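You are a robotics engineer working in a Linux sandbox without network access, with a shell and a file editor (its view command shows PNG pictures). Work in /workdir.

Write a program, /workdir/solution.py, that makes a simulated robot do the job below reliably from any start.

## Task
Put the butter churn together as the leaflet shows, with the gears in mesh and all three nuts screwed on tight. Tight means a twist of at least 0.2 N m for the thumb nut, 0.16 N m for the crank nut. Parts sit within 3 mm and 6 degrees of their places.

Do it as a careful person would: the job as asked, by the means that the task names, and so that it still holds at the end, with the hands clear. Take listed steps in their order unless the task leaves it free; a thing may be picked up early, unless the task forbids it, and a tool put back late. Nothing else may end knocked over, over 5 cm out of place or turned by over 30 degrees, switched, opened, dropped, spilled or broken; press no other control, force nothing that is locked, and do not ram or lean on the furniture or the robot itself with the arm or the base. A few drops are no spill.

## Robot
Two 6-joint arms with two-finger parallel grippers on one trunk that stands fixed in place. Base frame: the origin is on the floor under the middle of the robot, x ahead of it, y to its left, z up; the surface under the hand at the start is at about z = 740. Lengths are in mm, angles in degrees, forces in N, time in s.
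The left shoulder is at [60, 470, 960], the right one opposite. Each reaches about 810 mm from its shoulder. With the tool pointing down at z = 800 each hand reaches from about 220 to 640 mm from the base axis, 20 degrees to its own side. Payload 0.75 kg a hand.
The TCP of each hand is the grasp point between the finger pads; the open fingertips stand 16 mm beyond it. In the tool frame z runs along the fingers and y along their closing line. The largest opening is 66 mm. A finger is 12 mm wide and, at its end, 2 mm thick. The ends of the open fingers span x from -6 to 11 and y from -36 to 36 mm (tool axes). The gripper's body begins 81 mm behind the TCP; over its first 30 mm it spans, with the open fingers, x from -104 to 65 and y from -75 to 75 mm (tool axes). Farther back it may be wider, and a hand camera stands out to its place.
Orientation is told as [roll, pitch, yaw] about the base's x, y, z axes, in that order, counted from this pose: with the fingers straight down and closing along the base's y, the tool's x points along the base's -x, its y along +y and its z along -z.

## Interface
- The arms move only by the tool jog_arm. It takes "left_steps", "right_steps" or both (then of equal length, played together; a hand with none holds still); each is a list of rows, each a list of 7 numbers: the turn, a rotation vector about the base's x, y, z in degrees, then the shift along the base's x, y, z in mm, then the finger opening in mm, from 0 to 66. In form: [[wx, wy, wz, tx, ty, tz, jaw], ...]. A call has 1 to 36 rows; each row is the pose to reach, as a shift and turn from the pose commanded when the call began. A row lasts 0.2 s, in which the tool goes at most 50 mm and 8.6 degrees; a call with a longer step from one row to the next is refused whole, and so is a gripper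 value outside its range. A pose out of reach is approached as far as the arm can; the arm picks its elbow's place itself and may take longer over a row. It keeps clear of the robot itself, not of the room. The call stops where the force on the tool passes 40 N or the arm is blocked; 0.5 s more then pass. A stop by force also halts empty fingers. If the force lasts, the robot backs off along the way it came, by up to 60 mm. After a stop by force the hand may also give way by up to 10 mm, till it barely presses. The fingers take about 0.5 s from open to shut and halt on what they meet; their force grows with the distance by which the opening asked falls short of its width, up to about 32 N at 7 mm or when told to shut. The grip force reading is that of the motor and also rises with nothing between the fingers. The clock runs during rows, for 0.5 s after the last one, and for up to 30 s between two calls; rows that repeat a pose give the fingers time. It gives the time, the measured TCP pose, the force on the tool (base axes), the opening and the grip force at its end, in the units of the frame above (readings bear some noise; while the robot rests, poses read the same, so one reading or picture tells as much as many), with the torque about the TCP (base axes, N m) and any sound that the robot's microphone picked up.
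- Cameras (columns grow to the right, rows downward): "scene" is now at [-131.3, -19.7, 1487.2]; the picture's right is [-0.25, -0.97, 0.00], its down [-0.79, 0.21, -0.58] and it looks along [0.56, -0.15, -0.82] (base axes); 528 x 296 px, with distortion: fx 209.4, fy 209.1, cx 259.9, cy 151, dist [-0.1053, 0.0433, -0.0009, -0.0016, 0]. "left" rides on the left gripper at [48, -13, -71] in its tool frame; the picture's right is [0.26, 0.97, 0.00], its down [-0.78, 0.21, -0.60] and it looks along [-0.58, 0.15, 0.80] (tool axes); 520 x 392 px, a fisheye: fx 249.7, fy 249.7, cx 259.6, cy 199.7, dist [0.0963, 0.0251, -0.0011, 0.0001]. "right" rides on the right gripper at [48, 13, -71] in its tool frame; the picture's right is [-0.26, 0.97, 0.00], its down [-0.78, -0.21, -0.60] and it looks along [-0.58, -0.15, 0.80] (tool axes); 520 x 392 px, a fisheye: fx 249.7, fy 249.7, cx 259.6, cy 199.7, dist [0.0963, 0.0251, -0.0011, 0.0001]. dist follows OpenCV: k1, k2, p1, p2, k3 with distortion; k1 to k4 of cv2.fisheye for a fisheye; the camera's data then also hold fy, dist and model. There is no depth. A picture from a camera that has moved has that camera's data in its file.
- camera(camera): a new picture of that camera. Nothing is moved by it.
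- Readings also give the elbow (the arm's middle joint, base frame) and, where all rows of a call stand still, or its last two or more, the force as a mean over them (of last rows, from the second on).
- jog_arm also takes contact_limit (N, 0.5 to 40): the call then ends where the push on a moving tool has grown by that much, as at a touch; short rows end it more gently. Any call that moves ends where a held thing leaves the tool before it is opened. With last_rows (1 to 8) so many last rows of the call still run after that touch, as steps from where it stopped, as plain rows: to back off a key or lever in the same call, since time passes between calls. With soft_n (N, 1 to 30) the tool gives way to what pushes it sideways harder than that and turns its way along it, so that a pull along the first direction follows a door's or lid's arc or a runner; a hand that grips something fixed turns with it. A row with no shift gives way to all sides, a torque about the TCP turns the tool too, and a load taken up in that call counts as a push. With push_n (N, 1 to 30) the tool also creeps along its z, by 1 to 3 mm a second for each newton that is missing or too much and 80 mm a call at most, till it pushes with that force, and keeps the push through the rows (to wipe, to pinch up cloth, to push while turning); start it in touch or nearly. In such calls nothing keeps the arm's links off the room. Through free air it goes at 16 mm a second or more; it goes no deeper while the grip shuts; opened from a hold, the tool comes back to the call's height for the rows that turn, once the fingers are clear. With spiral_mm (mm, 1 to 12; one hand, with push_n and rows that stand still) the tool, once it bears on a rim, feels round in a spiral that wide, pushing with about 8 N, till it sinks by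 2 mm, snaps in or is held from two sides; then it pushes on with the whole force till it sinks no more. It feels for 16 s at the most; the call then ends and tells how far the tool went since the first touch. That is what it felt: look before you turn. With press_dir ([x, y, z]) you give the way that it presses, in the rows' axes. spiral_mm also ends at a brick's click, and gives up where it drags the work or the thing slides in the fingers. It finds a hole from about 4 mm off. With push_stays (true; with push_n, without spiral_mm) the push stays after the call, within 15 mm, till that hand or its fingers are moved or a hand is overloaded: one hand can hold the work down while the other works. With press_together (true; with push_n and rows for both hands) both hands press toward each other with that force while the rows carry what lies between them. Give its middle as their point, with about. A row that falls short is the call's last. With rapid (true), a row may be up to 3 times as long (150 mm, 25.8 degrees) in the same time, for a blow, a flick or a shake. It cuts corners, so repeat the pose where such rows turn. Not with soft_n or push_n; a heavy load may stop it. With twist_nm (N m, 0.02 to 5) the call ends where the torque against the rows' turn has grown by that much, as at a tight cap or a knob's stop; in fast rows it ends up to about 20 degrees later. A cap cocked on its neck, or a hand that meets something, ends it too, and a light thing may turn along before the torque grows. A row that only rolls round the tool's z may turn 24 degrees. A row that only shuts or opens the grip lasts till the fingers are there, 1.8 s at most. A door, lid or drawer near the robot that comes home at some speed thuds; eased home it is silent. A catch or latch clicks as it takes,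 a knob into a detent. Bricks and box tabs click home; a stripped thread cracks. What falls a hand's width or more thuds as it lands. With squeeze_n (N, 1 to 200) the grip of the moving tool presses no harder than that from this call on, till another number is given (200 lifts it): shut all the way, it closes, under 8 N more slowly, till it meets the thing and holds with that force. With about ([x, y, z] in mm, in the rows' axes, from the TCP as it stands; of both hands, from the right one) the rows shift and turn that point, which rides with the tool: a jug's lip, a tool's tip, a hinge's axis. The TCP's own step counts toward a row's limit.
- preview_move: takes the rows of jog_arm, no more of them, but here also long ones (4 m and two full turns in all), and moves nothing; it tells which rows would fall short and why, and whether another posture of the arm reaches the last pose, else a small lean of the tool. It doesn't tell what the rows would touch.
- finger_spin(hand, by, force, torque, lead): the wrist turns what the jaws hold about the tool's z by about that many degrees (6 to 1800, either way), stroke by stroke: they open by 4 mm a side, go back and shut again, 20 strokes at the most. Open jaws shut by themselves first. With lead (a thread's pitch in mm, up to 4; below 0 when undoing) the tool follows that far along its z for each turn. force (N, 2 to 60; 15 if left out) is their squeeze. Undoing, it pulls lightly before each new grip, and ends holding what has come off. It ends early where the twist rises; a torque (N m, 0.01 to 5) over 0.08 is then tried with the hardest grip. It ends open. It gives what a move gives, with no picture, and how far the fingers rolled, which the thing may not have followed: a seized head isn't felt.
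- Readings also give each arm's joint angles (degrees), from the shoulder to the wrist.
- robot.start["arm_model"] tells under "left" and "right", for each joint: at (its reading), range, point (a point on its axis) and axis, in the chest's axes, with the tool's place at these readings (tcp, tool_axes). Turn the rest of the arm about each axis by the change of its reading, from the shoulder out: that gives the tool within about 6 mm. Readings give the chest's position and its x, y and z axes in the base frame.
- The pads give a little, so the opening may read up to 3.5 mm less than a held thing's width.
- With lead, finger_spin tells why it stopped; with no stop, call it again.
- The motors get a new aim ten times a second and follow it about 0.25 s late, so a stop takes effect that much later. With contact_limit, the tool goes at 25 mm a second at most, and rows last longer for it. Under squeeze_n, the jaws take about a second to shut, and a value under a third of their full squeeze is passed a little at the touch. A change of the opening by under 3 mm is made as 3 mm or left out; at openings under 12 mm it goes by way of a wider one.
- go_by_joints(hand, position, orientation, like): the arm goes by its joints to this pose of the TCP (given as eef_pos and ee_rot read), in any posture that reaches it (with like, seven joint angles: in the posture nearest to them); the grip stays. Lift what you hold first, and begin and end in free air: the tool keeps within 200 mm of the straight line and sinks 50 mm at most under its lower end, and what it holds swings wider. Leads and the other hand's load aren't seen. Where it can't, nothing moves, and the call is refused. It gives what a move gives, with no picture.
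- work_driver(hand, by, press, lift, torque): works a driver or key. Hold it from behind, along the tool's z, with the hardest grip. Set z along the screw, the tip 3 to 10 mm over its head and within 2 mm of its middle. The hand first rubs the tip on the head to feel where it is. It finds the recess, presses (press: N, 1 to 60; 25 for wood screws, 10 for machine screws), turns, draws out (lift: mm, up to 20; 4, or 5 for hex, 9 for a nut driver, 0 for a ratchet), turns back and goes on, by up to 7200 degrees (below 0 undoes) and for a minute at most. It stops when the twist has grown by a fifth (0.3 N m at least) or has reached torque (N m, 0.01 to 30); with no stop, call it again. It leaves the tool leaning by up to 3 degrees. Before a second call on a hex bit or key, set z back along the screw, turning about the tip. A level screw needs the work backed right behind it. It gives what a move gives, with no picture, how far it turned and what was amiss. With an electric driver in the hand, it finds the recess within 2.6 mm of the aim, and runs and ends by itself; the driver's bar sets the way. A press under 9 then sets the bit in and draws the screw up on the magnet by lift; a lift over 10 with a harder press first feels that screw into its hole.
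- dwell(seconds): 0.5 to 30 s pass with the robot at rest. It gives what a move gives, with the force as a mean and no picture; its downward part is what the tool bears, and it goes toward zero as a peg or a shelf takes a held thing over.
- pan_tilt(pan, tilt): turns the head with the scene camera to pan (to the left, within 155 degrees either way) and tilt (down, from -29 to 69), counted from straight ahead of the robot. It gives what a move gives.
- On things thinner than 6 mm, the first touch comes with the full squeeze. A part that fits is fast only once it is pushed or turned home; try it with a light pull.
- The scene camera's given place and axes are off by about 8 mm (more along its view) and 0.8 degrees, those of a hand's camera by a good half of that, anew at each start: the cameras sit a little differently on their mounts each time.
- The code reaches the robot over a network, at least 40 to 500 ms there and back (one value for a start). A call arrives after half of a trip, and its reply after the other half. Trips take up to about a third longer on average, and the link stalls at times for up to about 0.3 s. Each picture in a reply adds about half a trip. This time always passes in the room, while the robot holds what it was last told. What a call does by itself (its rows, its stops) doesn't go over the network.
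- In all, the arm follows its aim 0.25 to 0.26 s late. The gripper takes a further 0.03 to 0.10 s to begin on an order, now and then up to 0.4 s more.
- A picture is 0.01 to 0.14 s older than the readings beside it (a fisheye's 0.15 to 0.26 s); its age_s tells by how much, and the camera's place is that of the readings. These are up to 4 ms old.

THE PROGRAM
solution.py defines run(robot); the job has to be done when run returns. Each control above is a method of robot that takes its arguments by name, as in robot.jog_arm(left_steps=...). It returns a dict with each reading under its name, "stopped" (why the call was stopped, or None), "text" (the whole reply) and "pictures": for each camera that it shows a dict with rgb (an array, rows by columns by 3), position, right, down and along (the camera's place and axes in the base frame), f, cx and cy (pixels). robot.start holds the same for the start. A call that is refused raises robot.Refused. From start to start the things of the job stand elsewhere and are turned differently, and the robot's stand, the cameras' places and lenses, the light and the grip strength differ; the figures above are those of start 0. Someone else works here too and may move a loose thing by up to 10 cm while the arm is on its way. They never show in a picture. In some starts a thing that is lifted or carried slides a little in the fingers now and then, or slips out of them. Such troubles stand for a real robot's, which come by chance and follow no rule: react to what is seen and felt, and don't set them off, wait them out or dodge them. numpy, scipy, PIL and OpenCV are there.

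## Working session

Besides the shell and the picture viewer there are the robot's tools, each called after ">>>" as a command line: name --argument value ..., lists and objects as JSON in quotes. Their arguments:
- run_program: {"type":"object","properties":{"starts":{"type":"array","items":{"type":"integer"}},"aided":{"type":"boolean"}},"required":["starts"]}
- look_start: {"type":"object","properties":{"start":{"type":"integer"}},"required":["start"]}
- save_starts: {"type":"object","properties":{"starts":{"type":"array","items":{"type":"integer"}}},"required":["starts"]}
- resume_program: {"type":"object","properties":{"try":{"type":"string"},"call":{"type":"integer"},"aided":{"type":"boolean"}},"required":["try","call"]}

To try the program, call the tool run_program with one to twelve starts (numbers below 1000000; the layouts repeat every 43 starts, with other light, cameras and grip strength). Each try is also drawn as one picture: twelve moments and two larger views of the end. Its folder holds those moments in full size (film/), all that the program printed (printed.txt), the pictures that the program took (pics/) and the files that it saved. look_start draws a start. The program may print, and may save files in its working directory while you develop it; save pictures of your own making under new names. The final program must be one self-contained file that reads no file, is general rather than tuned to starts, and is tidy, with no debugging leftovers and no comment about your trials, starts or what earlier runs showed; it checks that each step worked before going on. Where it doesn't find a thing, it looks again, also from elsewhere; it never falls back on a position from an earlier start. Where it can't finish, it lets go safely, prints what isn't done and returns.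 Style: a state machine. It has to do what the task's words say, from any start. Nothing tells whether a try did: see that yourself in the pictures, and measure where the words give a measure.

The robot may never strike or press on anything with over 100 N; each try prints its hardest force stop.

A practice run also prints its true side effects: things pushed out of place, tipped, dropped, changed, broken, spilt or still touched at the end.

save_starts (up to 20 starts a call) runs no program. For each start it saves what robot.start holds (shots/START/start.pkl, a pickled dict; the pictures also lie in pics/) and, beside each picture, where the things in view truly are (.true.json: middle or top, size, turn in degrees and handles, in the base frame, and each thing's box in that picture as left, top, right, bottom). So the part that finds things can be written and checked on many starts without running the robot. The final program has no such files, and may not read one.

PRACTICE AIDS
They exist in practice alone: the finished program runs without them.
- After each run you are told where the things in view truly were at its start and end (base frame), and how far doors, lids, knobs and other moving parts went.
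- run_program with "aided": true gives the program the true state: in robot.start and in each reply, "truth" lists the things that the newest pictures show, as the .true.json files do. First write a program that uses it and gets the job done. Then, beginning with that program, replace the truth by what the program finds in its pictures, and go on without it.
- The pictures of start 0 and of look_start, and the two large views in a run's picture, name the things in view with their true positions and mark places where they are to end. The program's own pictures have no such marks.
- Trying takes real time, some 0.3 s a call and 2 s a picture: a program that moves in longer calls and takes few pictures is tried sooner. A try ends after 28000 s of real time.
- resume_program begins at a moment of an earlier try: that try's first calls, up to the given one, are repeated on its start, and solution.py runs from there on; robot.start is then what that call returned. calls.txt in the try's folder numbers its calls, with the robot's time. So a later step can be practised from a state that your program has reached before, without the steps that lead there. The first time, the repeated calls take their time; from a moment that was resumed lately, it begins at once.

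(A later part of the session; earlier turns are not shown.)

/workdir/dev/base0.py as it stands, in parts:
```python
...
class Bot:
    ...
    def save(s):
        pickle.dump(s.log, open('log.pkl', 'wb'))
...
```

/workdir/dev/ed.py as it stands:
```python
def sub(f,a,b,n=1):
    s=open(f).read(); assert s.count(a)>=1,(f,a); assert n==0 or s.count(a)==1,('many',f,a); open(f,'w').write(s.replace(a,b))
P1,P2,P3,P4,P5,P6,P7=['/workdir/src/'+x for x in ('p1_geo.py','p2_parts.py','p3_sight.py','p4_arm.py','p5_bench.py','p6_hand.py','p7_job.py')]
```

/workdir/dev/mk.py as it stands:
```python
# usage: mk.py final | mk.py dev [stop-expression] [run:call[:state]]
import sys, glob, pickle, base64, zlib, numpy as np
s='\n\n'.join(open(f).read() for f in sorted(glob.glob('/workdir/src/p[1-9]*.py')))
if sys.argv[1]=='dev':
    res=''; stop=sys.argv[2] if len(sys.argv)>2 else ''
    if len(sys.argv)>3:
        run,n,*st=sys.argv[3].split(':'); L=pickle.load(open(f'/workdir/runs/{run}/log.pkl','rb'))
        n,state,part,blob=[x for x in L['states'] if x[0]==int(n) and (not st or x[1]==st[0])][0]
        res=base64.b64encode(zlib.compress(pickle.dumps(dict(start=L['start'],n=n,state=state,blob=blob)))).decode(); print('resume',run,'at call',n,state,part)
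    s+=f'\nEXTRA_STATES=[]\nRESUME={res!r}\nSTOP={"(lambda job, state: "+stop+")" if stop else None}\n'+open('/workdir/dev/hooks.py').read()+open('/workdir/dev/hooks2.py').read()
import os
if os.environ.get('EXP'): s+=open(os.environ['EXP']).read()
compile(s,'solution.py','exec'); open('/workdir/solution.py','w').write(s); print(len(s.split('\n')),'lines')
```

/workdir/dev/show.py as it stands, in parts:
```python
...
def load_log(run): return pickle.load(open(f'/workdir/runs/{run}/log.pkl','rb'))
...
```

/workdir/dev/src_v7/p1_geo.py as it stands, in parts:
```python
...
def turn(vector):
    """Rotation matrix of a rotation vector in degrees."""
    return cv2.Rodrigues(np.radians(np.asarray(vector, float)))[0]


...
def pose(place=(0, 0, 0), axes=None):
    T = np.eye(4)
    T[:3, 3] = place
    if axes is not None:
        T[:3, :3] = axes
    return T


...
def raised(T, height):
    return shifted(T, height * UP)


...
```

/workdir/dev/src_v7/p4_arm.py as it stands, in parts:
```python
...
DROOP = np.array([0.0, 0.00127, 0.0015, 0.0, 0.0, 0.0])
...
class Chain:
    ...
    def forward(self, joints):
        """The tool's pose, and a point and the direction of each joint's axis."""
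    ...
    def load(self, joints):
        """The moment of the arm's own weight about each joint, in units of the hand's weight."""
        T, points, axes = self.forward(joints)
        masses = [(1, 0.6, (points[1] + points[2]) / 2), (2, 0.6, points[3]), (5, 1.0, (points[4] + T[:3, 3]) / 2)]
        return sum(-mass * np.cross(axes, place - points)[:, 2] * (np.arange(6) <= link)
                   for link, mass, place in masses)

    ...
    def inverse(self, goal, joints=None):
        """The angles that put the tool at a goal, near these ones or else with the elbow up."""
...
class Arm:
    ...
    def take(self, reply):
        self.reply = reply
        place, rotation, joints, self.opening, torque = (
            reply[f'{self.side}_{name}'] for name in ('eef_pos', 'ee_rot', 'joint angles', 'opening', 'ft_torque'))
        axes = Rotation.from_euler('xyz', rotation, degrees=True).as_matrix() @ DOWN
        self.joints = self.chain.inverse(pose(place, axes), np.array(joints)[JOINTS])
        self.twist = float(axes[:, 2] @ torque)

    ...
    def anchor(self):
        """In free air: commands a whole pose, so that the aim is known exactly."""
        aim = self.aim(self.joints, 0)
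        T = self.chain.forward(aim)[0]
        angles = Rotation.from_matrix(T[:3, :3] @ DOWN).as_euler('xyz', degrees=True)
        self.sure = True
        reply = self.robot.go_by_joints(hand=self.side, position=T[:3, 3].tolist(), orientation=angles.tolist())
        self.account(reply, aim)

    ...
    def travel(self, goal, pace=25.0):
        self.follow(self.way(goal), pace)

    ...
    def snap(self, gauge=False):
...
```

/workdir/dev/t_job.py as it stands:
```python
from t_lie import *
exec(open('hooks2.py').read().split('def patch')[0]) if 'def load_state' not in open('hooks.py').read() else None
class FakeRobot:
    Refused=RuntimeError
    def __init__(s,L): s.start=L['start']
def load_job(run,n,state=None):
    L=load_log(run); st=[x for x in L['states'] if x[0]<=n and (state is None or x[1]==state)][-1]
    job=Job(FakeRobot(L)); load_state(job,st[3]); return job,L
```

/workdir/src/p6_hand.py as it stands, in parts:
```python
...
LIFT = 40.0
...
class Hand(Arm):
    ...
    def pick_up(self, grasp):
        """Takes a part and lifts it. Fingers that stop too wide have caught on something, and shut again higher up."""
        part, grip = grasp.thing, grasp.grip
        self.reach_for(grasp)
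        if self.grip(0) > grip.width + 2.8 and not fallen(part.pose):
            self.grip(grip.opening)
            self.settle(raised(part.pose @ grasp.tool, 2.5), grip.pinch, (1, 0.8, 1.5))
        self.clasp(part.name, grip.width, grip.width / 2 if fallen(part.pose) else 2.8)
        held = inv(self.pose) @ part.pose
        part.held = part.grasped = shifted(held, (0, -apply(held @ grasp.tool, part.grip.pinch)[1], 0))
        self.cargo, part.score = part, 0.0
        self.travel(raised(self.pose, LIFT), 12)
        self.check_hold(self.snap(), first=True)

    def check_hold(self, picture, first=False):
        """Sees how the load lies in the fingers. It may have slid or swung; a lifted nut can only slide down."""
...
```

```bash
cd /workdir/dev; cat > t_v.py <<'EOF'
from t_job import *
from scipy.spatial.transform import Rotation as Ro
run='068_start242'
L=load_log(run)
job,_=load_job(run,535,'pick'); h=job.hands['right']
T=h.chain.forward(h.aimed)[0]; aimed=h.aimed
for x in L['log']:
    if 535<x['n']<=600 and x['name'] in('jog_arm','go_by_joints'):
        if x['name']!='jog_arm': print(x['n'],x['name']); continue
        rows=np.array(x['kw']['right_steps']); r=rows[-1]
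        T=pose(T[:3,3]+r[3:6],turn(r[:3])@T[:3,:3])
        h.take(x['rep'])
        aimed=h.chain.inverse(T,h.joints)
        d=aimed-h.joints+DROOP*h.chain.load(h.joints)
        print(x['n'],len(rows),np.round(r[:3]),np.round(d,2),np.round(h.joints[5]),np.round(np.abs(np.diff(np.vstack([np.zeros(7),rows])[:,:3],axis=0)).max(),1))
EOF
python3 t_v.py
```

```text
536 10 [-0.  1. 41.] [ 0.4   0.25 -0.36 -0.24  0.08  0.2 ] -33.0 5.9
538 5 [-1.  1. -1.] [ 0.16  0.43  0.28  0.12  0.09 -0.01] -31.0 0.7
540 6 [ 1. -0.  0.] [ 0.03  0.5  -0.39  0.27 -0.16 -0.2 ] -31.0 0.7
541 2 [-1.  0.  0.] [ 0.01  1.    0.03 -0.25 -0.38  0.01] -31.0 0.7
542 2 [-0.  0.  0.] [ 0.03  1.01  0.2  -0.38 -0.62 -0.04] -31.0 0.3
543 2 [-0.  0. -0.] [ 0.01  1.1   0.19 -0.33 -0.32 -0.06] -31.0 0.3
544 2 [ 0. -0.  0.] [ 0.01  1.09  0.19 -0.38 -0.35 -0.06] -31.0 0.0
545 2 [-0.  0.  0.] [ 0.01  1.07  0.2  -0.37 -0.33 -0.06] -31.0 0.0
546 2 [-0.  0.  0.] [ 0.01  1.07  0.2  -0.37 -0.33  0.03] -31.0 0.0
547 2 [-0. -0.  0.] [ 0.01  1.07  0.2  -0.37 -0.33  0.03] -31.0 0.0
548 2 [-0.  0.  0.] [ 0.01  1.07  0.21 -0.37 -0.33  0.03] -31.0 0.0
549 3 [0. 0. 0.] [-0.02  1.06  0.24 -0.37 -0.34  0.1 ] -31.0 0.0
550 3 [0. 0. 0.] [-0.04  1.01  0.23 -0.36 -0.28  0.08] -31.0 0.0
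551 7 [ 1. -2. -0.] [ 0.08 -0.25 -0.22 -0.22  0.15  0.02] -31.0 0.9
553 4 [ 0. -0. -0.] [ 0.07 -0.17 -0.52 -0.1   0.69 -0.08] -31.0 0.4
554 16 [0. 1. 1.] [ 0.52  0.43 -0.24  0.2   0.55  0.37] -17.0 1.1
555 5 [-1.  0.  0.] [0.6  0.47 0.69 0.21 0.4  0.25] -17.0 0.6
557 4 [-1.  2. -2.] [-0.06  0.34  0.17  0.22  0.21  0.21] -15.0 1.5
559 4 [ 0. -2.  3.] [ 0.53 -1.06  0.9   0.1   0.21  0.03] -17.0 2.1
560 2 [-0.  1. -0.] [ 0.24 -0.24  0.36  0.43  0.48  0.04] -17.0 0.7
562 6 [-2.  1.  0.] [0.22 0.4  0.49 0.16 0.36 0.04] -17.0 0.4
563 6 [-0.  0.  0.] [ 0.16  0.98  0.57  0.21  0.26 -0.03] -17.0 0.1
565 2 [ 1. -1.  0.] [ 0.28 -0.25  0.52  0.01  0.27  0.07] -17.0 1.2
566 3 [0. 0. 0.] [ 0.26 -0.23  0.44  0.3   0.41 -0.01] -17.0 0.0
567 7 [ 1. -0. -0.] [ 0.25 -0.86  0.06  0.26  0.35  0.05] -17.0 1.0
569 6 [  1.  -2. -15.] [ 0.28 -0.84  0.89  0.27  0.17  0.33] -1.0 4.2
571 18 [ -0.   1. -54.] [-0.72  0.57 -0.14  0.3   0.55 -0.36] -1.0 4.2
573 13 [ -1.  -2. -60.] [-0.86  0.35  0.59  1.05 -0.82 -0.93] 60.0 6.5
575 6 [1. 1. 5.] [-0.92  0.53  1.14  1.01 -0.59 -1.75] 55.0 1.3
577 6 [ 0. -0.  0.] [-0.85  0.35  1.22  1.03 -0.66 -1.53] 54.0 0.3
578 2 [-0. -1. -0.] [-0.64  0.3   0.67  0.98 -1.   -1.05] 54.0 0.7
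579 2 [ 0. -1. -0.] [-0.63 -0.94  0.7   1.19 -0.77 -1.29] 54.0 1.2
580 2 [-0.  0. -0.] [-0.63 -1.05  0.73  1.25 -0.42 -1.28] 54.0 0.3
581 2 [-0.  1. -0.] [-0.65 -0.16  0.74  1.18 -0.37 -1.35] 55.0 0.8
582 3 [0. 0. 0.] [-0.59 -0.16  0.75  1.   -0.37 -1.19] 54.0 0.0
583 3 [0. 0. 0.] [-0.59 -0.17  0.78  1.   -0.38 -1.19] 54.0 0.0
584 7 [ 0. -1. -0.] [-0.62 -1.23  0.63  0.98 -0.63 -1.17] 54.0 1.0
586 27 [-1. -0. 98.] [ 0.14 -0.56  0.04  0.34  0.23 -0.79] -17.0 4.7
587 27 [-2.  2. 98.] [ 0.77  0.11  0.66 -0.6  -0.26  0.29] -89.0 4.7
588 5 [-1. -1. -1.] [ 0.59  0.15  1.52 -0.67 -0.42  0.38] -88.0 0.5
590 3 [ 1. -0.  0.] [ 0.71 -0.98  1.08 -0.74  0.08  0.43] -88.0 0.5
591 2 [0. 1. 0.] [ 0.41 -0.3   0.93 -0.37 -0.17  0.2 ] -88.0 0.5
593 4 [-1. -0.  0.] [ 0.85  0.27  1.36 -0.97 -0.16  0.69] -88.0 1.1
594 2 [0. 1. 0.] [ 0.56 -0.01  0.98 -0.56 -0.31  0.34] -88.0 0.5
596 6 [-1.  0. -0.] [ 0.52  0.76  1.   -0.74 -0.34  0.34] -88.0 0.2
598 22 [   1.  -14. -246.] [ 0.26 -0.42  2.57 -0.16 -2.27  0.76] 158.0 11.7
600 3 [-1. -0.  1.] [ 0.44 -0.87  1.76 -0.47 -1.14  0.07] 158.0 0.5
```

```bash
cd /workdir/dev; python3 - <<'EOF'
import pickle,numpy as np
for run,a,b in (('068_start240',279,297),):
  L=pickle.load(open(f'/workdir/runs/{run}/log.pkl','rb'))
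  for x in L['log']:
    if a<=x['n']<=b and x['name']=='jog_arm':
        r=x['rep']; rows=np.array(x['kw'].get('right_steps'))
        print(x['n'],len(rows),np.round(rows[-1,:6],1),np.round(r['right_eef_pos'],1),np.round(r['right_ft_force']),np.round(r['right_ft_torque'],2),r['right_opening'])
        if x['n']==282: print(np.round(rows,1))
EOF
grep -B8 -A1 "force on the tool" ../runs/059_start180/out.txt | cut -c1-150 | head -14
```

```text
279 4 [ -0.2   0.9  -0.1  -0.5  -1.4 -22.1] [ 307.8 -105.9  915.1] [-0.  1.  2.] [-0.11  0.03 -0.05] 26.3
280 2 [ 0.2 -0.7  0.1  0.4  1.6  5.6] [ 308.4 -106.8  915. ] [ 1. -1. -1.] [ 0.08 -0.03  0.09] 26.3
282 6 [ -1.2   0.9  -0.    0.3   1.  -17.9] [ 309.  -107.   907.6] [1. 2. 2.] [ 0.04 -0.08  0.  ] 26.3
[[  0.3  -0.1  -0.    1.2   2.2  -3.5   0. ]
 [ -0.1   0.1  -0.    1.    1.9  -7.1   0. ]
 [ -0.4   0.4  -0.    0.8   1.7 -10.7   0. ]
 [ -0.8   0.7  -0.    0.6   1.3 -14.3   0. ]
 [ -1.2   0.9  -0.    0.3   1.  -17.9   0. ]
 [ -1.2   0.9  -0.    0.3   1.  -17.9   0. ]]
  280 see bridge 0.75/273/1.81 by [ 0.3  0.5  0.1  0.1 -0.2  0.1] err [-1.5  2.2  1.1] 0.9
  283 see first thumb nut* 0.77/113/2.01 by [ 0.1  0.1 -0.2 -0.1  0.2  0. ] err [-1.8  2.2  0.1] tilt 2
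  283 see bridge 0.81/274/1.88 by [-0.1 -0.2 -0.   0.  -0.2  0.1] err [-1.7  2.1  1. ] 1.0
  286 see first thumb nut* 0.80/113/2.10 by [-0.   0.1 -0.1 -0.   0.3  0. ] err [-1.7  2.1  0.2]
  286 see bridge 0.79/243/1.83 by [-0.2  0.3 -0.3  0.1 -0.4  0.1] err [-1.8  2.4  0.7] 1.1
  287 dip [ -0.4   1.  -10.4] gap [-1.1 -2.1 -7.9  0.3 -0.  -0.2] F [-3. -5.  7.] []
  288 see first thumb nut* 0.79/113/2.11 by [ 0.   0.1 -0.2 -0.1  0.2  0. ] err [-2.   2.3  0.3] tilt 2
  288 see bridge 0.77/249/1.80 by [-0.1 -0.3 -0.2  0.1 -0.4 -0.1] err [-2.   2.1  0.8] 1.0
  289 !! stopped in row 11 (right hand): the force on the tool passed its limit at 40 N (the readings are from after the stop); the commanded pose is 
put_on: the right arm was stopped: stopped in row 11 (right hand): the force on the tool passed its limit at 40 N (the readings are from after the sto
== 289 recover first thumb nut t=491.8 real=1181Traceback (most recent call last):
  File "<stdin>", line 7, in <module>
TypeError: len() of unsized object
```

```bash
cd /workdir/dev; cat > e.py <<'EOF'
from ed import *
sub(P6, """        self.travel(raised(self.pose, LIFT), 12)
        self.check_hold(self.snap(), first=True)
""", """        self.travel(raised(self.pose, LIFT), 12)
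        self.check_hold(self.snap(), first=True)
        self.anchor()
""")
sub(P4, '''"""In free air: commands a whole pose, so that the aim is known exactly."""''', '''"""In free air: commands a whole pose, so that the aim is known exactly, even if the robot has trimmed it."""''')
EOF
python3 e.py; cd ..; python3 -c "
from PIL import Image
im=Image.open('runs/068_start244/film.png'); print(im.size); im.crop((0,600,1280,1000)).resize((1920,600),Image.LANCZOS).save('pics/m.png')"
```

```text
(1280, 1000)
```

View /workdir/pics/m.png

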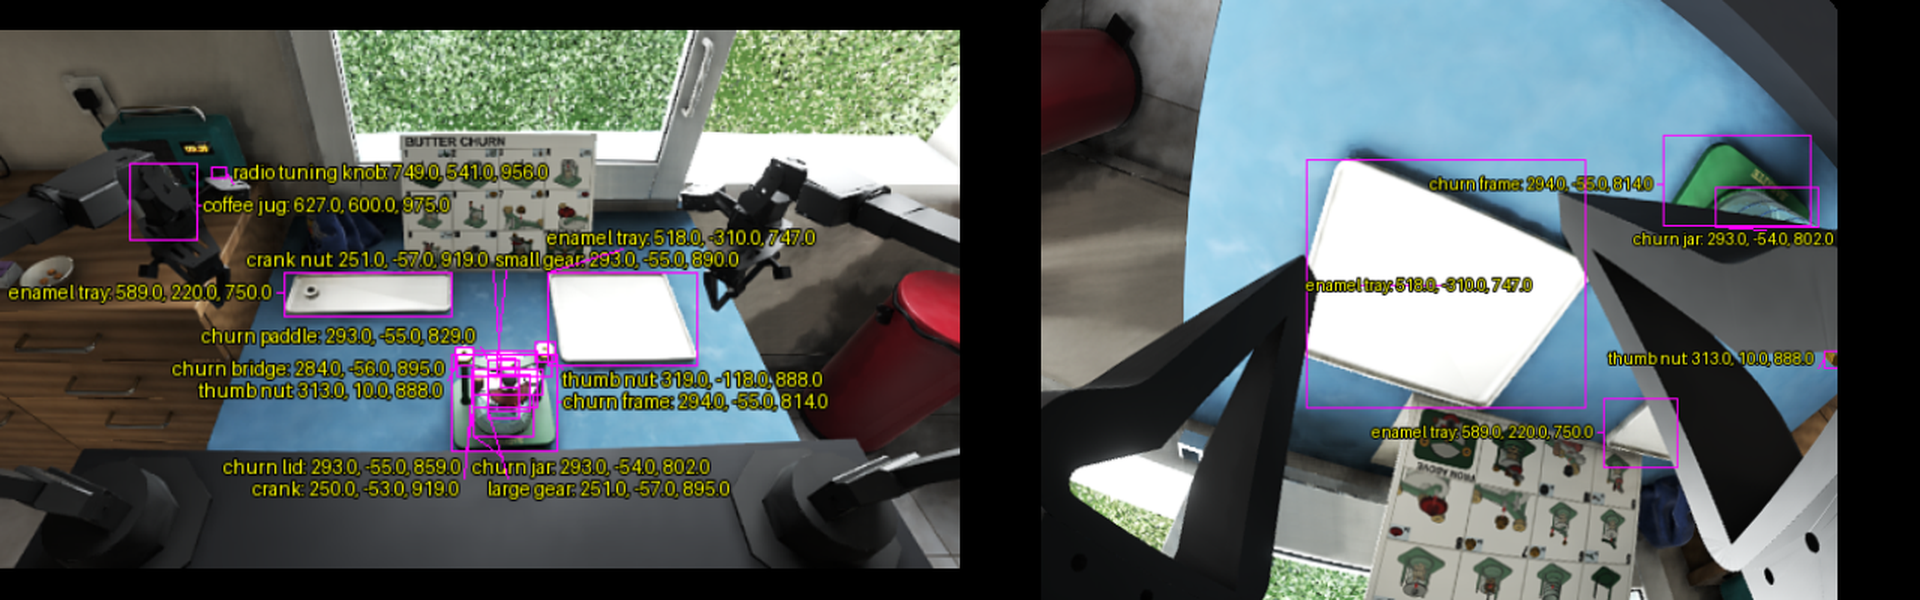

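```bash
cd /workdir/dev
python3 mk.py dev "job.setbacks[job.part]>=6"
```

```text
2491 lines
```

>>> run_program --starts '[215,216,217,218,219,220,221,222,223,224,225,226]' --aided true

```text
start 215: the program ran to its end; ended at 1167 s after 691 calls; force stops 0; side effects: none; picture: runs/069_start215/film.png
truly, at the start (base frame, mm): churn frame middle [523.0, -60.0, 814.0], turned -90.0 degrees; churn jar middle [591.0, 101.0, 796.0], turned -90.0 degrees; churn paddle middle [589.0, 348.0, 817.0], turned -90.0 degrees; churn lid middle [589.0, 234.0, 759.0], turned -90.0 degrees; churn bridge middle [578.0, -280.0, 768.0], turned -90.0 degrees; small gear middle [538.0, -212.0, 754.0], turned -90.0 degrees; large gear middle [456.0, -228.0, 760.0], turned -90.0 degrees; crank middle [263.0, -429.0, 757.0], turned 99.0 degrees; thumb nut middle [593.0, -408.0, 753.0], turned -90.0 degrees; thumb nut middle [547.0, -394.0, 753.0], turned 178.0 degrees; crank nut middle [445.0, -313.0, 755.0], turned 26.0 degrees; enamel tray middle [518.0, -310.0, 747.0], turned -90.0 degrees; enamel tray middle [589.0, 220.0, 750.0], turned -90.0 degrees; butter churn leaflet middle [748.0, -60.0, 873.0], turned -90.0 degrees
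truly, at the end (base frame, mm): churn frame middle [302.0, -58.0, 814.0], turned -92.0 degrees; churn jar middle [303.0, -58.0, 802.0], turned -113.0 degrees; churn paddle middle [303.0, -58.0, 829.0], turned -144.0 degrees; churn lid middle [304.0, -58.0, 859.0], turned -137.0 degrees; churn bridge middle [292.0, -58.0, 895.0], turned -92.0 degrees; small gear middle [304.0, -59.0, 890.0], turned 36.0 degrees; large gear middle [260.0, -57.0, 895.0], turned -62.0 degrees; crank middle [259.0, -53.0, 919.0], turned 118.0 degrees; thumb nut middle [327.0, 5.0, 888.0], turned -119.0 degrees; thumb nut middle [321.0, -123.0, 888.0], turned 90.0 degrees; crank nut middle [260.0, -56.0, 919.0], turned 20.0 degrees; enamel tray middle [518.0, -310.0, 747.0], turned -90.0 degrees; coffee jug middle [627.0, 600.0, 975.0], turned 0.0 degrees; enamel tray middle [588.0, 220.0, 750.0], turned -90.0 degrees; radio tuning knob middle [749.0, 541.0, 956.0], turned to 0.0 degrees (shut 0.0, open 270.0)
truly, parts that move: radio tuning knob turns from 0 (shut) to 270 (open) degrees: 0 at the start, 0 to 0 on the way, 0 at the end; radio volume knob turns from 0 (shut) to 270 (open) degrees: 0 at the start, 0 to 0 on the way, 0 at the end
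The churn is put together. calls 691 cpu 290 MB 155

start 216: the program ran to its end; ended at 1198 s after 706 calls; force stops 0; side effects: none; picture: runs/069_start216/film.png
truly, at the start (base frame, mm): churn frame middle [523.0, 40.0, 814.0], turned -90.0 degrees; churn jar middle [574.0, 249.0, 796.0], turned -93.0 degrees; churn paddle middle [542.0, 495.0, 817.0], turned -16.0 degrees; churn lid middle [579.0, 382.0, 759.0], turned -93.0 degrees; churn bridge middle [578.0, -180.0, 768.0], turned -90.0 degrees; small gear middle [538.0, -112.0, 754.0], turned -90.0 degrees; large gear middle [456.0, -128.0, 760.0], turned -90.0 degrees; crank middle [295.0, -279.0, 757.0], turned -155.0 degrees; thumb nut middle [619.0, -298.0, 753.0], turned 31.0 degrees; thumb nut middle [569.0, -300.0, 753.0], turned -85.0 degrees; crank nut middle [501.0, -221.0, 755.0], turned -45.0 degrees; coffee jug middle [627.0, 700.0, 975.0], turned 0.0 degrees; tablet dish middle [490.0, 895.0, 910.0], turned 180.0 degrees; enamel tray middle [518.0, -210.0, 747.0], turned -90.0 degrees; right buffet top drawer middle [575.0, 900.0, 776.0], slid to 0.0 (shut 0.0, open 290.0); radio volume knob middle [749.0, 688.0, 956.0], turned to 0.0 degrees (shut 0.0, open 270.0)
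truly, at the end (base frame, mm): churn frame middle [282.0, -48.0, 814.0], turned -98.0 degrees; churn jar middle [282.0, -49.0, 802.0], turned -114.0 degrees; churn paddle middle [283.0, -49.0, 829.0], turned -102.0 degrees; churn lid middle [282.0, -49.0, 859.0], turned -153.0 degrees; churn bridge middle [273.0, -47.0, 895.0], turned -98.0 degrees; small gear middle [283.0, -49.0, 890.0], turned -102.0 degrees; large gear middle [241.0, -42.0, 895.0], turned -85.0 degrees; crank middle [238.0, -42.0, 919.0], turned -175.0 degrees; thumb nut middle [312.0, 12.0, 888.0], turned 7.0 degrees; thumb nut middle [295.0, -115.0, 888.0], turned 168.0 degrees; crank nut middle [240.0, -42.0, 919.0], turned -18.0 degrees; enamel tray middle [577.0, 368.0, 750.0], turned -93.0 degrees; enamel tray middle [518.0, -210.0, 747.0], turned -90.0 degrees; coffee jug middle [627.0, 700.0, 975.0], turned 0.0 degrees
truly, parts that move: right buffet top drawer slides from 0 (shut) to 290 (open) mm: 0 at the start, 0 to 0 on the way, 0 at the end; radio volume knob turns from 0 (shut) to 270 (open) degrees: 0 at the start, 0 to 0 on the way, 0 at the end; radio tuning knob turns from 0 (shut) to 270 (open) degrees: 0 at the start, 0 to 0 on the way, 0 at the end
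The churn is put together. calls 706 cpu 285 MB 158

start 217: the program ran to its end; ended at 1444 s after 747 calls; force stops 0; side effects: none; picture: runs/069_start217/film.png
truly, at the start (base frame, mm): churn frame middle [523.0, 40.0, 814.0], turned -90.0 degrees; churn jar middle [591.0, 201.0, 796.0], turned -90.0 degrees; churn paddle middle [589.0, 448.0, 817.0], turned -90.0 degrees; churn lid middle [589.0, 334.0, 759.0], turned -90.0 degrees; churn bridge middle [578.0, -180.0, 768.0], turned -90.0 degrees; small gear middle [538.0, -112.0, 754.0], turned -90.0 degrees; large gear middle [456.0, -128.0, 760.0], turned -90.0 degrees; crank middle [421.0, -377.0, 757.0], turned 158.0 degrees; thumb nut middle [679.0, -383.0, 754.0], turned -98.0 degrees; thumb nut middle [505.0, -310.0, 753.0], turned -2.0 degrees; crank nut middle [498.0, -230.0, 755.0], turned -90.0 degrees; tablet dish middle [490.0, 895.0, 910.0], turned 180.0 degrees; coffee jug middle [627.0, 700.0, 975.0], turned 0.0 degrees; right buffet top drawer middle [575.0, 900.0, 776.0], slid to 0.0 (shut 0.0, open 290.0); enamel tray middle [517.0, -210.0, 747.0], turned -90.0 degrees; radio volume knob middle [749.0, 688.0, 956.0], turned to 0.0 degrees (shut 0.0, open 270.0)
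truly, at the end (base frame, mm): churn frame middle [295.0, -49.0, 814.0], turned -98.0 degrees; churn jar middle [296.0, -50.0, 802.0], turned -139.0 degrees; churn paddle middle [296.0, -49.0, 829.0], turned -154.0 degrees; churn lid middle [296.0, -49.0, 859.0], turned -140.0 degrees; churn bridge middle [286.0, -47.0, 895.0], turned -98.0 degrees; small gear middle [295.0, -49.0, 890.0], turned -154.0 degrees; large gear middle [254.0, -43.0, 895.0], turned -101.0 degrees; crank middle [253.0, -47.0, 919.0], turned -101.0 degrees; thumb nut middle [326.0, 12.0, 888.0], turned -119.0 degrees; thumb nut middle [308.0, -115.0, 888.0], turned -145.0 degrees; crank nut middle [253.0, -43.0, 919.0], turned -115.0 degrees; enamel tray middle [517.0, -210.0, 747.0], turned -90.0 degrees; enamel tray middle [589.0, 320.0, 750.0], turned -90.0 degrees; coffee jug middle [627.0, 700.0, 975.0], turned 0.0 degrees
truly, parts that move: right buffet top drawer slides from 0 (shut) to 290 (open) mm: 0 at the start, 0 to 0 on the way, 0 at the end; radio volume knob turns from 0 (shut) to 270 (open) degrees: 0 at the start, 0 to 0 on the way, 0 at the end; radio tuning knob turns from 0 (shut) to 270 (open) degrees: 0 at the start, 0 to 0 on the way, 0 at the end
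The churn is put together. calls 747 cpu 373 MB 168

start 218: the program ran to its end; ended at 1319 s after 699 calls; force stops 0; side effects: none; picture: runs/069_start218/film.png
truly, at the start (base frame, mm): churn frame middle [523.0, 90.0, 814.0], turned -90.0 degrees; churn jar middle [591.0, 251.0, 796.0], turned -90.0 degrees; churn paddle middle [543.0, 533.0, 817.0], turned -136.0 degrees; churn lid middle [589.0, 384.0, 759.0], turned -90.0 degrees; churn bridge middle [578.0, -130.0, 768.0], turned -90.0 degrees; small gear middle [538.0, -62.0, 754.0], turned -90.0 degrees; large gear middle [456.0, -78.0, 760.0], turned -90.0 degrees; crank middle [433.0, -208.0, 763.0], turned -90.0 degrees; thumb nut middle [510.0, -310.0, 747.0], turned 169.0 degrees; thumb nut middle [551.0, -240.0, 753.0], turned -176.0 degrees; crank nut middle [492.0, -252.0, 755.0], turned 68.0 degrees; enamel tray middle [518.0, -160.0, 747.0], turned -90.0 degrees
truly, at the end (base frame, mm): churn frame middle [290.0, -44.0, 814.0], turned -97.0 degrees; churn jar middle [291.0, -45.0, 802.0], turned -119.0 degrees; churn paddle middle [291.0, -45.0, 829.0], turned 156.0 degrees; churn lid middle [291.0, -45.0, 859.0], turned -138.0 degrees; churn bridge middle [280.0, -43.0, 895.0], turned -97.0 degrees; small gear middle [291.0, -45.0, 890.0], turned -110.0 degrees; large gear middle [249.0, -38.0, 895.0], turned -106.0 degrees; crank middle [248.0, -42.0, 919.0], turned -106.0 degrees; thumb nut middle [305.0, -111.0, 888.0], turned -18.0 degrees; thumb nut middle [320.0, 17.0, 888.0], turned 126.0 degrees; crank nut middle [248.0, -38.0, 919.0], turned 153.0 degrees; enamel tray middle [589.0, 370.0, 750.0], turned -90.0 degrees; enamel tray middle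 [518.0, -160.0, 747.0], turned -90.0 degrees
truly, parts that move: radio tuning knob turns from 0 (shut) to 270 (open) degrees: 0 at the start, 0 to 0 on the way, 0 at the end; radio volume knob turns from 0 (shut) to 270 (open) degrees: 0 at the start, 0 to 0 on the way, 0 at the end
pick: the small gear is not where it was
The churn is put together. calls 699 cpu 280 MB 154

start 219: the simulator could not run this start; take another

start 220: the program ran to its end; ended at 1231 s after 766 calls; force stops 1, the hardest at 40 N; side effects: none; picture: runs/069_start220/film.png
truly, at the start (base frame, mm): churn frame middle [523.0, 40.0, 814.0], turned -90.0 degrees; churn jar middle [591.0, 201.0, 796.0], turned -90.0 degrees; churn paddle middle [558.0, 442.0, 817.0], turned -4.0 degrees; churn lid middle [589.0, 334.0, 759.0], turned -90.0 degrees; churn bridge middle [578.0, -180.0, 768.0], turned -90.0 degrees; small gear middle [538.0, -112.0, 754.0], turned -90.0 degrees; large gear middle [456.0, -128.0, 760.0], turned -90.0 degrees; crank middle [433.0, -258.0, 763.0], turned -90.0 degrees; thumb nut middle [595.0, -294.0, 753.0], turned -84.0 degrees; thumb nut middle [496.0, -276.0, 753.0], turned -24.0 degrees; crank nut middle [499.0, -320.0, 755.0], turned -96.0 degrees; enamel tray middle [589.0, 320.0, 750.0], turned -90.0 degrees; enamel tray middle [518.0, -210.0, 747.0], turned -90.0 degrees; butter churn leaflet middle [748.0, 40.0, 873.0], turned -90.0 degrees
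truly, at the end (base frame, mm): churn frame middle [291.0, -42.0, 814.0], turned -96.0 degrees; churn jar middle [292.0, -43.0, 802.0], turned -140.0 degrees; churn paddle middle [292.0, -43.0, 829.0], turned -68.0 degrees; churn lid middle [292.0, -43.0, 859.0], turned -137.0 degrees; churn bridge middle [282.0, -40.0, 895.0], turned -97.0 degrees; small gear middle [292.0, -42.0, 890.0], turned 22.0 degrees; large gear middle [249.0, -37.0, 895.0], turned -97.0 degrees; crank middle [249.0, -40.0, 919.0], turned -97.0 degrees; thumb nut middle [306.0, -108.0, 888.0], turned 178.0 degrees; thumb nut middle [320.0, 19.0, 888.0], turned -5.0 degrees; crank nut middle [249.0, -37.0, 919.0], turned 169.0 degrees; enamel tray middle [518.0, -210.0, 747.0], turned -90.0 degrees; enamel tray middle [588.0, 320.0, 750.0], turned -90.0 degrees; coffee jug middle [627.0, 700.0, 975.0], turned 0.0 degrees
truly, parts that move: radio tuning knob turns from 0 (shut) to 270 (open) degrees: 0 at the start, 0 to 0 on the way, 0 at the end; radio volume knob turns from 0 (shut) to 270 (open) degrees: 0 at the start, 0 to 0 on the way, 0 at the end
put_on: the right arm was stopped: stopped in row 5 (right hand): the force on the tool passed its limit at 40
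put_on: the second thumb nut slipped out of the right hand
pick: the second thumb nut slipped out of the right hand
The churn is put together. calls 766 cpu 284 MB 154

start 221: the program ran to its end; ended at 1210 s after 731 calls; force stops 0; side effects: none; picture: runs/069_start221/film.png
truly, at the start (base frame, mm): churn frame middle [540.0, -66.0, 814.0], turned -87.0 degrees; churn jar middle [591.0, 101.0, 796.0], turned -90.0 degrees; churn paddle middle [566.0, 383.0, 817.0], turned -163.0 degrees; churn lid middle [589.0, 234.0, 759.0], turned -90.0 degrees; churn bridge middle [578.0, -280.0, 768.0], turned -90.0 degrees; small gear middle [538.0, -212.0, 754.0], turned -90.0 degrees; large gear middle [456.0, -228.0, 760.0], turned -90.0 degrees; crank middle [433.0, -358.0, 763.0], turned -90.0 degrees; thumb nut middle [615.0, -390.0, 753.0], turned -65.0 degrees; thumb nut middle [509.0, -421.0, 753.0], turned -143.0 degrees; crank nut middle [498.0, -330.0, 755.0], turned -90.0 degrees; tablet dish middle [490.0, 795.0, 910.0], turned 180.0 degrees; coffee jug middle [627.0, 600.0, 975.0], turned 0.0 degrees; enamel tray middle [518.0, -310.0, 747.0], turned -90.0 degrees; right buffet top drawer middle [575.0, 800.0, 776.0], slid to 0.0 (shut 0.0, open 290.0); radio volume knob middle [749.0, 588.0, 956.0], turned to 0.0 degrees (shut 0.0, open 270.0)
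truly, at the end (base frame, mm): churn frame middle [292.0, -59.0, 814.0], turned -88.0 degrees; churn jar middle [292.0, -60.0, 802.0], turned -85.0 degrees; churn paddle middle [292.0, -59.0, 829.0], turned 118.0 degrees; churn lid middle [293.0, -60.0, 859.0], turned 156.0 degrees; churn bridge middle [283.0, -60.0, 895.0], turned -88.0 degrees; small gear middle [292.0, -59.0, 890.0], turned 26.0 degrees; large gear middle [250.0, -61.0, 895.0], turned -71.0 degrees; crank middle [251.0, -64.0, 919.0], turned -70.0 degrees; thumb nut middle [317.0, -122.0, 888.0], turned -157.0 degrees; thumb nut middle [312.0, 5.0, 888.0], turned 113.0 degrees; crank nut middle [250.0, -62.0, 919.0], turned -88.0 degrees; enamel tray middle [518.0, -310.0, 747.0], turned -90.0 degrees; coffee jug middle [627.0, 600.0, 975.0], turned 0.0 degrees; enamel tray middle [589.0, 220.0, 750.0], turned -90.0 degrees; radio tuning knob middle [749.0, 541.0, 956.0], turned to 0.0 degrees (shut 0.0, open 270.0)
truly, parts that move: right buffet top drawer slides from 0 (shut) to 290 (open) mm: 0 at the start, 0 to 0 on the way, 0 at the end; radio volume knob turns from 0 (shut) to 270 (open) degrees: 0 at the start, 0 to 0 on the way, 0 at the end; radio tuning knob turns from 0 (shut) to 270 (open) degrees: 0 at the start, 0 to 0 on the way, 0 at the end
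put_on: the lid slipped out of the left hand
pick: the lid is not where it was
pick: the lid is not where it was
The churn is put together. calls 731 cpu 305 MB 159

start 222: the program ran to its end; ended at 1326 s after 675 calls; force stops 0; side effects: none; picture: runs/069_start222/film.png
truly, at the start (base frame, mm): churn frame middle [523.0, 40.0, 814.0], turned -90.0 degrees; churn jar middle [591.0, 201.0, 796.0], turned -90.0 degrees; churn paddle middle [589.0, 448.0, 817.0], turned -90.0 degrees; churn lid middle [589.0, 334.0, 759.0], turned -90.0 degrees; churn bridge middle [578.0, -180.0, 768.0], turned -90.0 degrees; small gear middle [538.0, -112.0, 754.0], turned -90.0 degrees; large gear middle [456.0, -128.0, 760.0], turned -90.0 degrees; crank middle [433.0, -258.0, 763.0], turned -90.0 degrees; thumb nut middle [597.0, -316.0, 753.0], turned 20.0 degrees; thumb nut middle [480.0, -287.0, 753.0], turned -98.0 degrees; crank nut middle [498.0, -230.0, 755.0], turned -90.0 degrees; enamel tray middle [518.0, -210.0, 747.0], turned -90.0 degrees; enamel tray middle [589.0, 320.0, 750.0], turned -90.0 degrees; butter churn leaflet middle [748.0, 40.0, 873.0], turned -90.0 degrees
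truly, at the end (base frame, mm): churn frame middle [292.0, -42.0, 814.0], turned -97.0 degrees; churn jar middle [293.0, -43.0, 802.0], turned -128.0 degrees; churn paddle middle [293.0, -43.0, 829.0], turned -150.0 degrees; churn lid middle [293.0, -43.0, 859.0], turned -140.0 degrees; churn bridge middle [282.0, -41.0, 895.0], turned -97.0 degrees; small gear middle [292.0, -43.0, 890.0], turned -150.0 degrees; large gear middle [250.0, -36.0, 895.0], turned -88.0 degrees; crank middle [250.0, -40.0, 919.0], turned -88.0 degrees; thumb nut middle [322.0, 19.0, 888.0], turned -83.0 degrees; thumb nut middle [306.0, -108.0, 888.0], turned 137.0 degrees; crank nut middle [250.0, -37.0, 919.0], turned -111.0 degrees; enamel tray middle [518.0, -210.0, 747.0], turned -90.0 degrees; enamel tray middle [587.0, 320.0, 750.0], turned -90.0 degrees; coffee jug middle [627.0, 700.0, 975.0], turned 0.0 degrees
truly, parts that move: radio tuning knob turns from 0 (shut) to 270 (open) degrees: 0 at the start, 0 to 0 on the way, 0 at the end; radio volume knob turns from 0 (shut) to 270 (open) degrees: 0 at the start, 0 to 0 on the way, 0 at the end
The churn is put together. calls 675 cpu 274 MB 155

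start 223: the program ran to its end; ended at 1110 s after 677 calls; force stops 0; side effects: none; picture: runs/069_start223/film.png
truly, at the start (base frame, mm): churn frame middle [523.0, -10.0, 814.0], turned -90.0 degrees; churn jar middle [591.0, 151.0, 796.0], turned -90.0 degrees; churn paddle middle [543.0, 430.0, 817.0], turned -133.0 degrees; churn lid middle [589.0, 284.0, 759.0], turned -90.0 degrees; churn bridge middle [578.0, -230.0, 768.0], turned -90.0 degrees; small gear middle [538.0, -162.0, 754.0], turned -90.0 degrees; large gear middle [456.0, -178.0, 760.0], turned -90.0 degrees; crank middle [342.0, -318.0, 757.0], turned 173.0 degrees; thumb nut middle [593.0, -358.0, 753.0], turned -90.0 degrees; thumb nut middle [504.0, -338.0, 753.0], turned 17.0 degrees; crank nut middle [480.0, -288.0, 755.0], turned -66.0 degrees; enamel tray middle [589.0, 270.0, 750.0], turned -90.0 degrees; enamel tray middle [518.0, -260.0, 747.0], turned -90.0 degrees
truly, at the end (base frame, mm): churn frame middle [295.0, -46.0, 814.0], turned -94.0 degrees; churn jar middle [296.0, -47.0, 802.0], turned -122.0 degrees; churn paddle middle [296.0, -47.0, 829.0], turned 163.0 degrees; churn lid middle [296.0, -47.0, 859.0], turned -136.0 degrees; churn bridge middle [285.0, -46.0, 895.0], turned -95.0 degrees; large gear middle [253.0, -43.0, 895.0], turned -79.0 degrees; crank middle [249.0, -44.0, 919.0], turned -169.0 degrees; thumb nut middle [321.0, 16.0, 888.0], turned -108.0 degrees; thumb nut middle [312.0, -112.0, 888.0], turned -96.0 degrees; crank nut middle [252.0, -43.0, 919.0], turned -54.0 degrees; enamel tray middle [518.0, -260.0, 747.0], turned -90.0 degrees; enamel tray middle [589.0, 270.0, 750.0], turned -90.0 degrees; coffee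 jug middle [627.0, 650.0, 975.0], turned 0.0 degrees
truly, parts that move: radio tuning knob turns from 0 (shut) to 270 (open) degrees: 0 at the start, 0 to 0 on the way, 0 at the end; radio volume knob turns from 0 (shut) to 270 (open) degrees: 0 at the start, 0 to 0 on the way, 0 at the end
The churn is put together. calls 677 cpu 285 MB 154

start 224: the program ran to its end; ended at 1185 s after 696 calls; force stops 0; side effects: none; picture: runs/069_start224/film.png
truly, at the start (base frame, mm): churn frame middle [523.0, 40.0, 814.0], turned -90.0 degrees; churn jar middle [591.0, 201.0, 796.0], turned -90.0 degrees; churn paddle middle [553.0, 484.0, 817.0], turned 37.0 degrees; churn lid middle [589.0, 334.0, 759.0], turned -90.0 degrees; churn bridge middle [578.0, -180.0, 768.0], turned -90.0 degrees; small gear middle [538.0, -112.0, 754.0], turned -90.0 degrees; large gear middle [456.0, -128.0, 760.0], turned -90.0 degrees; crank middle [282.0, -253.0, 757.0], turned 87.0 degrees; thumb nut middle [593.0, -308.0, 753.0], turned -90.0 degrees; thumb nut middle [494.0, -288.0, 753.0], turned 8.0 degrees; crank nut middle [498.0, -230.0, 755.0], turned -90.0 degrees; enamel tray middle [518.0, -210.0, 747.0], turned -90.0 degrees; coffee jug middle [627.0, 700.0, 975.0], turned 0.0 degrees; tablet dish middle [490.0, 895.0, 910.0], turned 180.0 degrees; right buffet top drawer middle [575.0, 900.0, 776.0], slid to 0.0 (shut 0.0, open 290.0); radio volume knob middle [749.0, 688.0, 956.0], turned to 0.0 degrees (shut 0.0, open 270.0)
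truly, at the end (base frame, mm): churn frame middle [287.0, -42.0, 814.0], turned -97.0 degrees; churn jar middle [287.0, -42.0, 802.0], turned -106.0 degrees; churn paddle middle [287.0, -42.0, 829.0], turned -32.0 degrees; churn lid middle [287.0, -42.0, 859.0], turned -139.0 degrees; churn bridge middle [277.0, -41.0, 895.0], turned -97.0 degrees; small gear middle [286.0, -42.0, 890.0], turned -123.0 degrees; large gear middle [245.0, -37.0, 895.0], turned -88.0 degrees; crank middle [246.0, -33.0, 919.0], turned 92.0 degrees; thumb nut middle [301.0, -108.0, 888.0], turned 106.0 degrees; thumb nut middle [316.0, 19.0, 888.0], turned -37.0 degrees; crank nut middle [245.0, -37.0, 919.0], turned -115.0 degrees; enamel tray middle [518.0, -210.0, 747.0], turned -90.0 degrees; enamel tray middle [589.0, 320.0, 750.0], turned -90.0 degrees; coffee jug middle [627.0, 700.0, 975.0], turned 0.0 degrees
truly, parts that move: right buffet top drawer slides from 0 (shut) to 290 (open) mm: 0 at the start, 0 to 0 on the way, 0 at the end; radio volume knob turns from 0 (shut) to 270 (open) degrees: 0 at the start, 0 to 0 on the way, 0 at the end; radio tuning knob turns from 0 (shut) to 270 (open) degrees: 0 at the start, 0 to 0 on the way, 0 at the end
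The churn is put together. calls 696 cpu 267 MB 155

start 225: the program ran to its end; ended at 1140 s after 691 calls; force stops 0; side effects: none; picture: runs/069_start225/film.png
truly, at the start (base frame, mm): churn frame middle [523.0, 40.0, 814.0], turned -90.0 degrees; churn jar middle [591.0, 201.0, 796.0], turned -90.0 degrees; churn paddle middle [566.0, 449.0, 817.0], turned 0.0 degrees; churn lid middle [589.0, 334.0, 759.0], turned -90.0 degrees; churn bridge middle [578.0, -180.0, 768.0], turned -90.0 degrees; small gear middle [538.0, -112.0, 754.0], turned -90.0 degrees; large gear middle [456.0, -128.0, 760.0], turned -90.0 degrees; crank middle [367.0, -243.0, 757.0], turned -75.0 degrees; thumb nut middle [613.0, -315.0, 753.0], turned 0.0 degrees; thumb nut middle [528.0, -308.0, 753.0], turned -90.0 degrees; crank nut middle [458.0, -234.0, 755.0], turned 66.0 degrees; coffee jug middle [627.0, 700.0, 975.0], turned 0.0 degrees; tablet dish middle [490.0, 895.0, 910.0], turned 180.0 degrees; enamel tray middle [518.0, -210.0, 747.0], turned -90.0 degrees; radio volume knob middle [749.0, 688.0, 956.0], turned to 0.0 degrees (shut 0.0, open 270.0); radio tuning knob middle [749.0, 641.0, 956.0], turned to 0.0 degrees (shut 0.0, open 270.0)
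truly, at the end (base frame, mm): churn frame middle [294.0, -46.0, 814.0], turned -100.0 degrees; churn jar middle [294.0, -46.0, 802.0], turned -125.0 degrees; churn paddle middle [295.0, -46.0, 829.0], turned -62.0 degrees; churn lid middle [294.0, -46.0, 859.0], turned -142.0 degrees; churn bridge middle [284.0, -44.0, 895.0], turned -101.0 degrees; large gear middle [253.0, -38.0, 895.0], turned -79.0 degrees; crank middle [250.0, -38.0, 919.0], turned -169.0 degrees; thumb nut middle [304.0, -113.0, 888.0], turned -71.0 degrees; thumb nut middle [327.0, 13.0, 888.0], turned 64.0 degrees; crank nut middle [252.0, -38.0, 919.0], turned 93.0 degrees; enamel tray middle [518.0, -210.0, 747.0], turned -90.0 degrees; enamel tray middle [589.0, 320.0, 750.0], turned -90.0 degrees; coffee jug middle [627.0, 700.0, 975.0], turned 0.0 degrees
truly, parts that move: radio volume knob turns from 0 (shut) to 270 (open) degrees: 0 at the start, 0 to 0 on the way, 0 at the end; radio tuning knob turns from 0 (shut) to 270 (open) degrees: 0 at the start, 0 to 0 on the way, 0 at the end; right buffet top drawer slides from 0 (shut) to 290 (open) mm: 0 at the start, 0 to 0 on the way, 0 at the end
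The churn is put together. calls 691 cpu 284 MB 157

start 226: the program ran to its end; ended at 1293 s after 703 calls; force stops 0; side effects: none; picture: runs/069_start226/film.png
truly, at the start (base frame, mm): churn frame middle [523.0, -60.0, 814.0], turned -90.0 degrees; churn jar middle [592.0, 101.0, 796.0], turned -90.0 degrees; churn paddle middle [577.0, 369.0, 817.0], turned -36.0 degrees; churn lid middle [596.0, 243.0, 760.0], turned 17.0 degrees; churn bridge middle [578.0, -280.0, 768.0], turned -90.0 degrees; small gear middle [538.0, -212.0, 754.0], turned -90.0 degrees; large gear middle [456.0, -228.0, 760.0], turned -90.0 degrees; crank middle [433.0, -358.0, 763.0], turned -90.0 degrees; thumb nut middle [617.0, -413.0, 753.0], turned -70.0 degrees; thumb nut middle [528.0, -408.0, 753.0], turned -90.0 degrees; crank nut middle [498.0, -330.0, 755.0], turned -90.0 degrees; enamel tray middle [518.0, -310.0, 747.0], turned -90.0 degrees; butter churn leaflet middle [748.0, -60.0, 873.0], turned -90.0 degrees
truly, at the end (base frame, mm): churn frame middle [297.0, -57.0, 814.0], turned -89.0 degrees; churn jar middle [297.0, -59.0, 802.0], turned -106.0 degrees; churn paddle middle [298.0, -58.0, 829.0], turned -90.0 degrees; churn lid middle [298.0, -58.0, 859.0], turned -26.0 degrees; churn bridge middle [287.0, -57.0, 895.0], turned -89.0 degrees; small gear middle [297.0, -58.0, 890.0], turned -90.0 degrees; large gear middle [255.0, -57.0, 895.0], turned -79.0 degrees; crank middle [255.0, -60.0, 919.0], turned -79.0 degrees; thumb nut middle [320.0, -121.0, 888.0], turned -168.0 degrees; thumb nut middle [318.0, 7.0, 888.0], turned -114.0 degrees; crank nut middle [255.0, -58.0, 919.0], turned -91.0 degrees; enamel tray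 middle [518.0, -310.0, 747.0], turned -90.0 degrees; coffee jug middle [627.0, 600.0, 975.0], turned 0.0 degrees; enamel tray middle [590.0, 220.0, 750.0], turned -90.0 degrees; radio tuning knob middle [749.0, 541.0, 956.0], turned to 0.0 degrees (shut 0.0, open 270.0)
truly, parts that move: radio tuning knob turns from 0 (shut) to 270 (open) degrees: 0 at the start, 0 to 0 on the way, 0 at the end; radio volume knob turns from 0 (shut) to 270 (open) degrees: 0 at the start, 0 to 0 on the way, 0 at the end
pick: the crank is not where it was
The churn is put together. calls 703 cpu 300 MB 156
```

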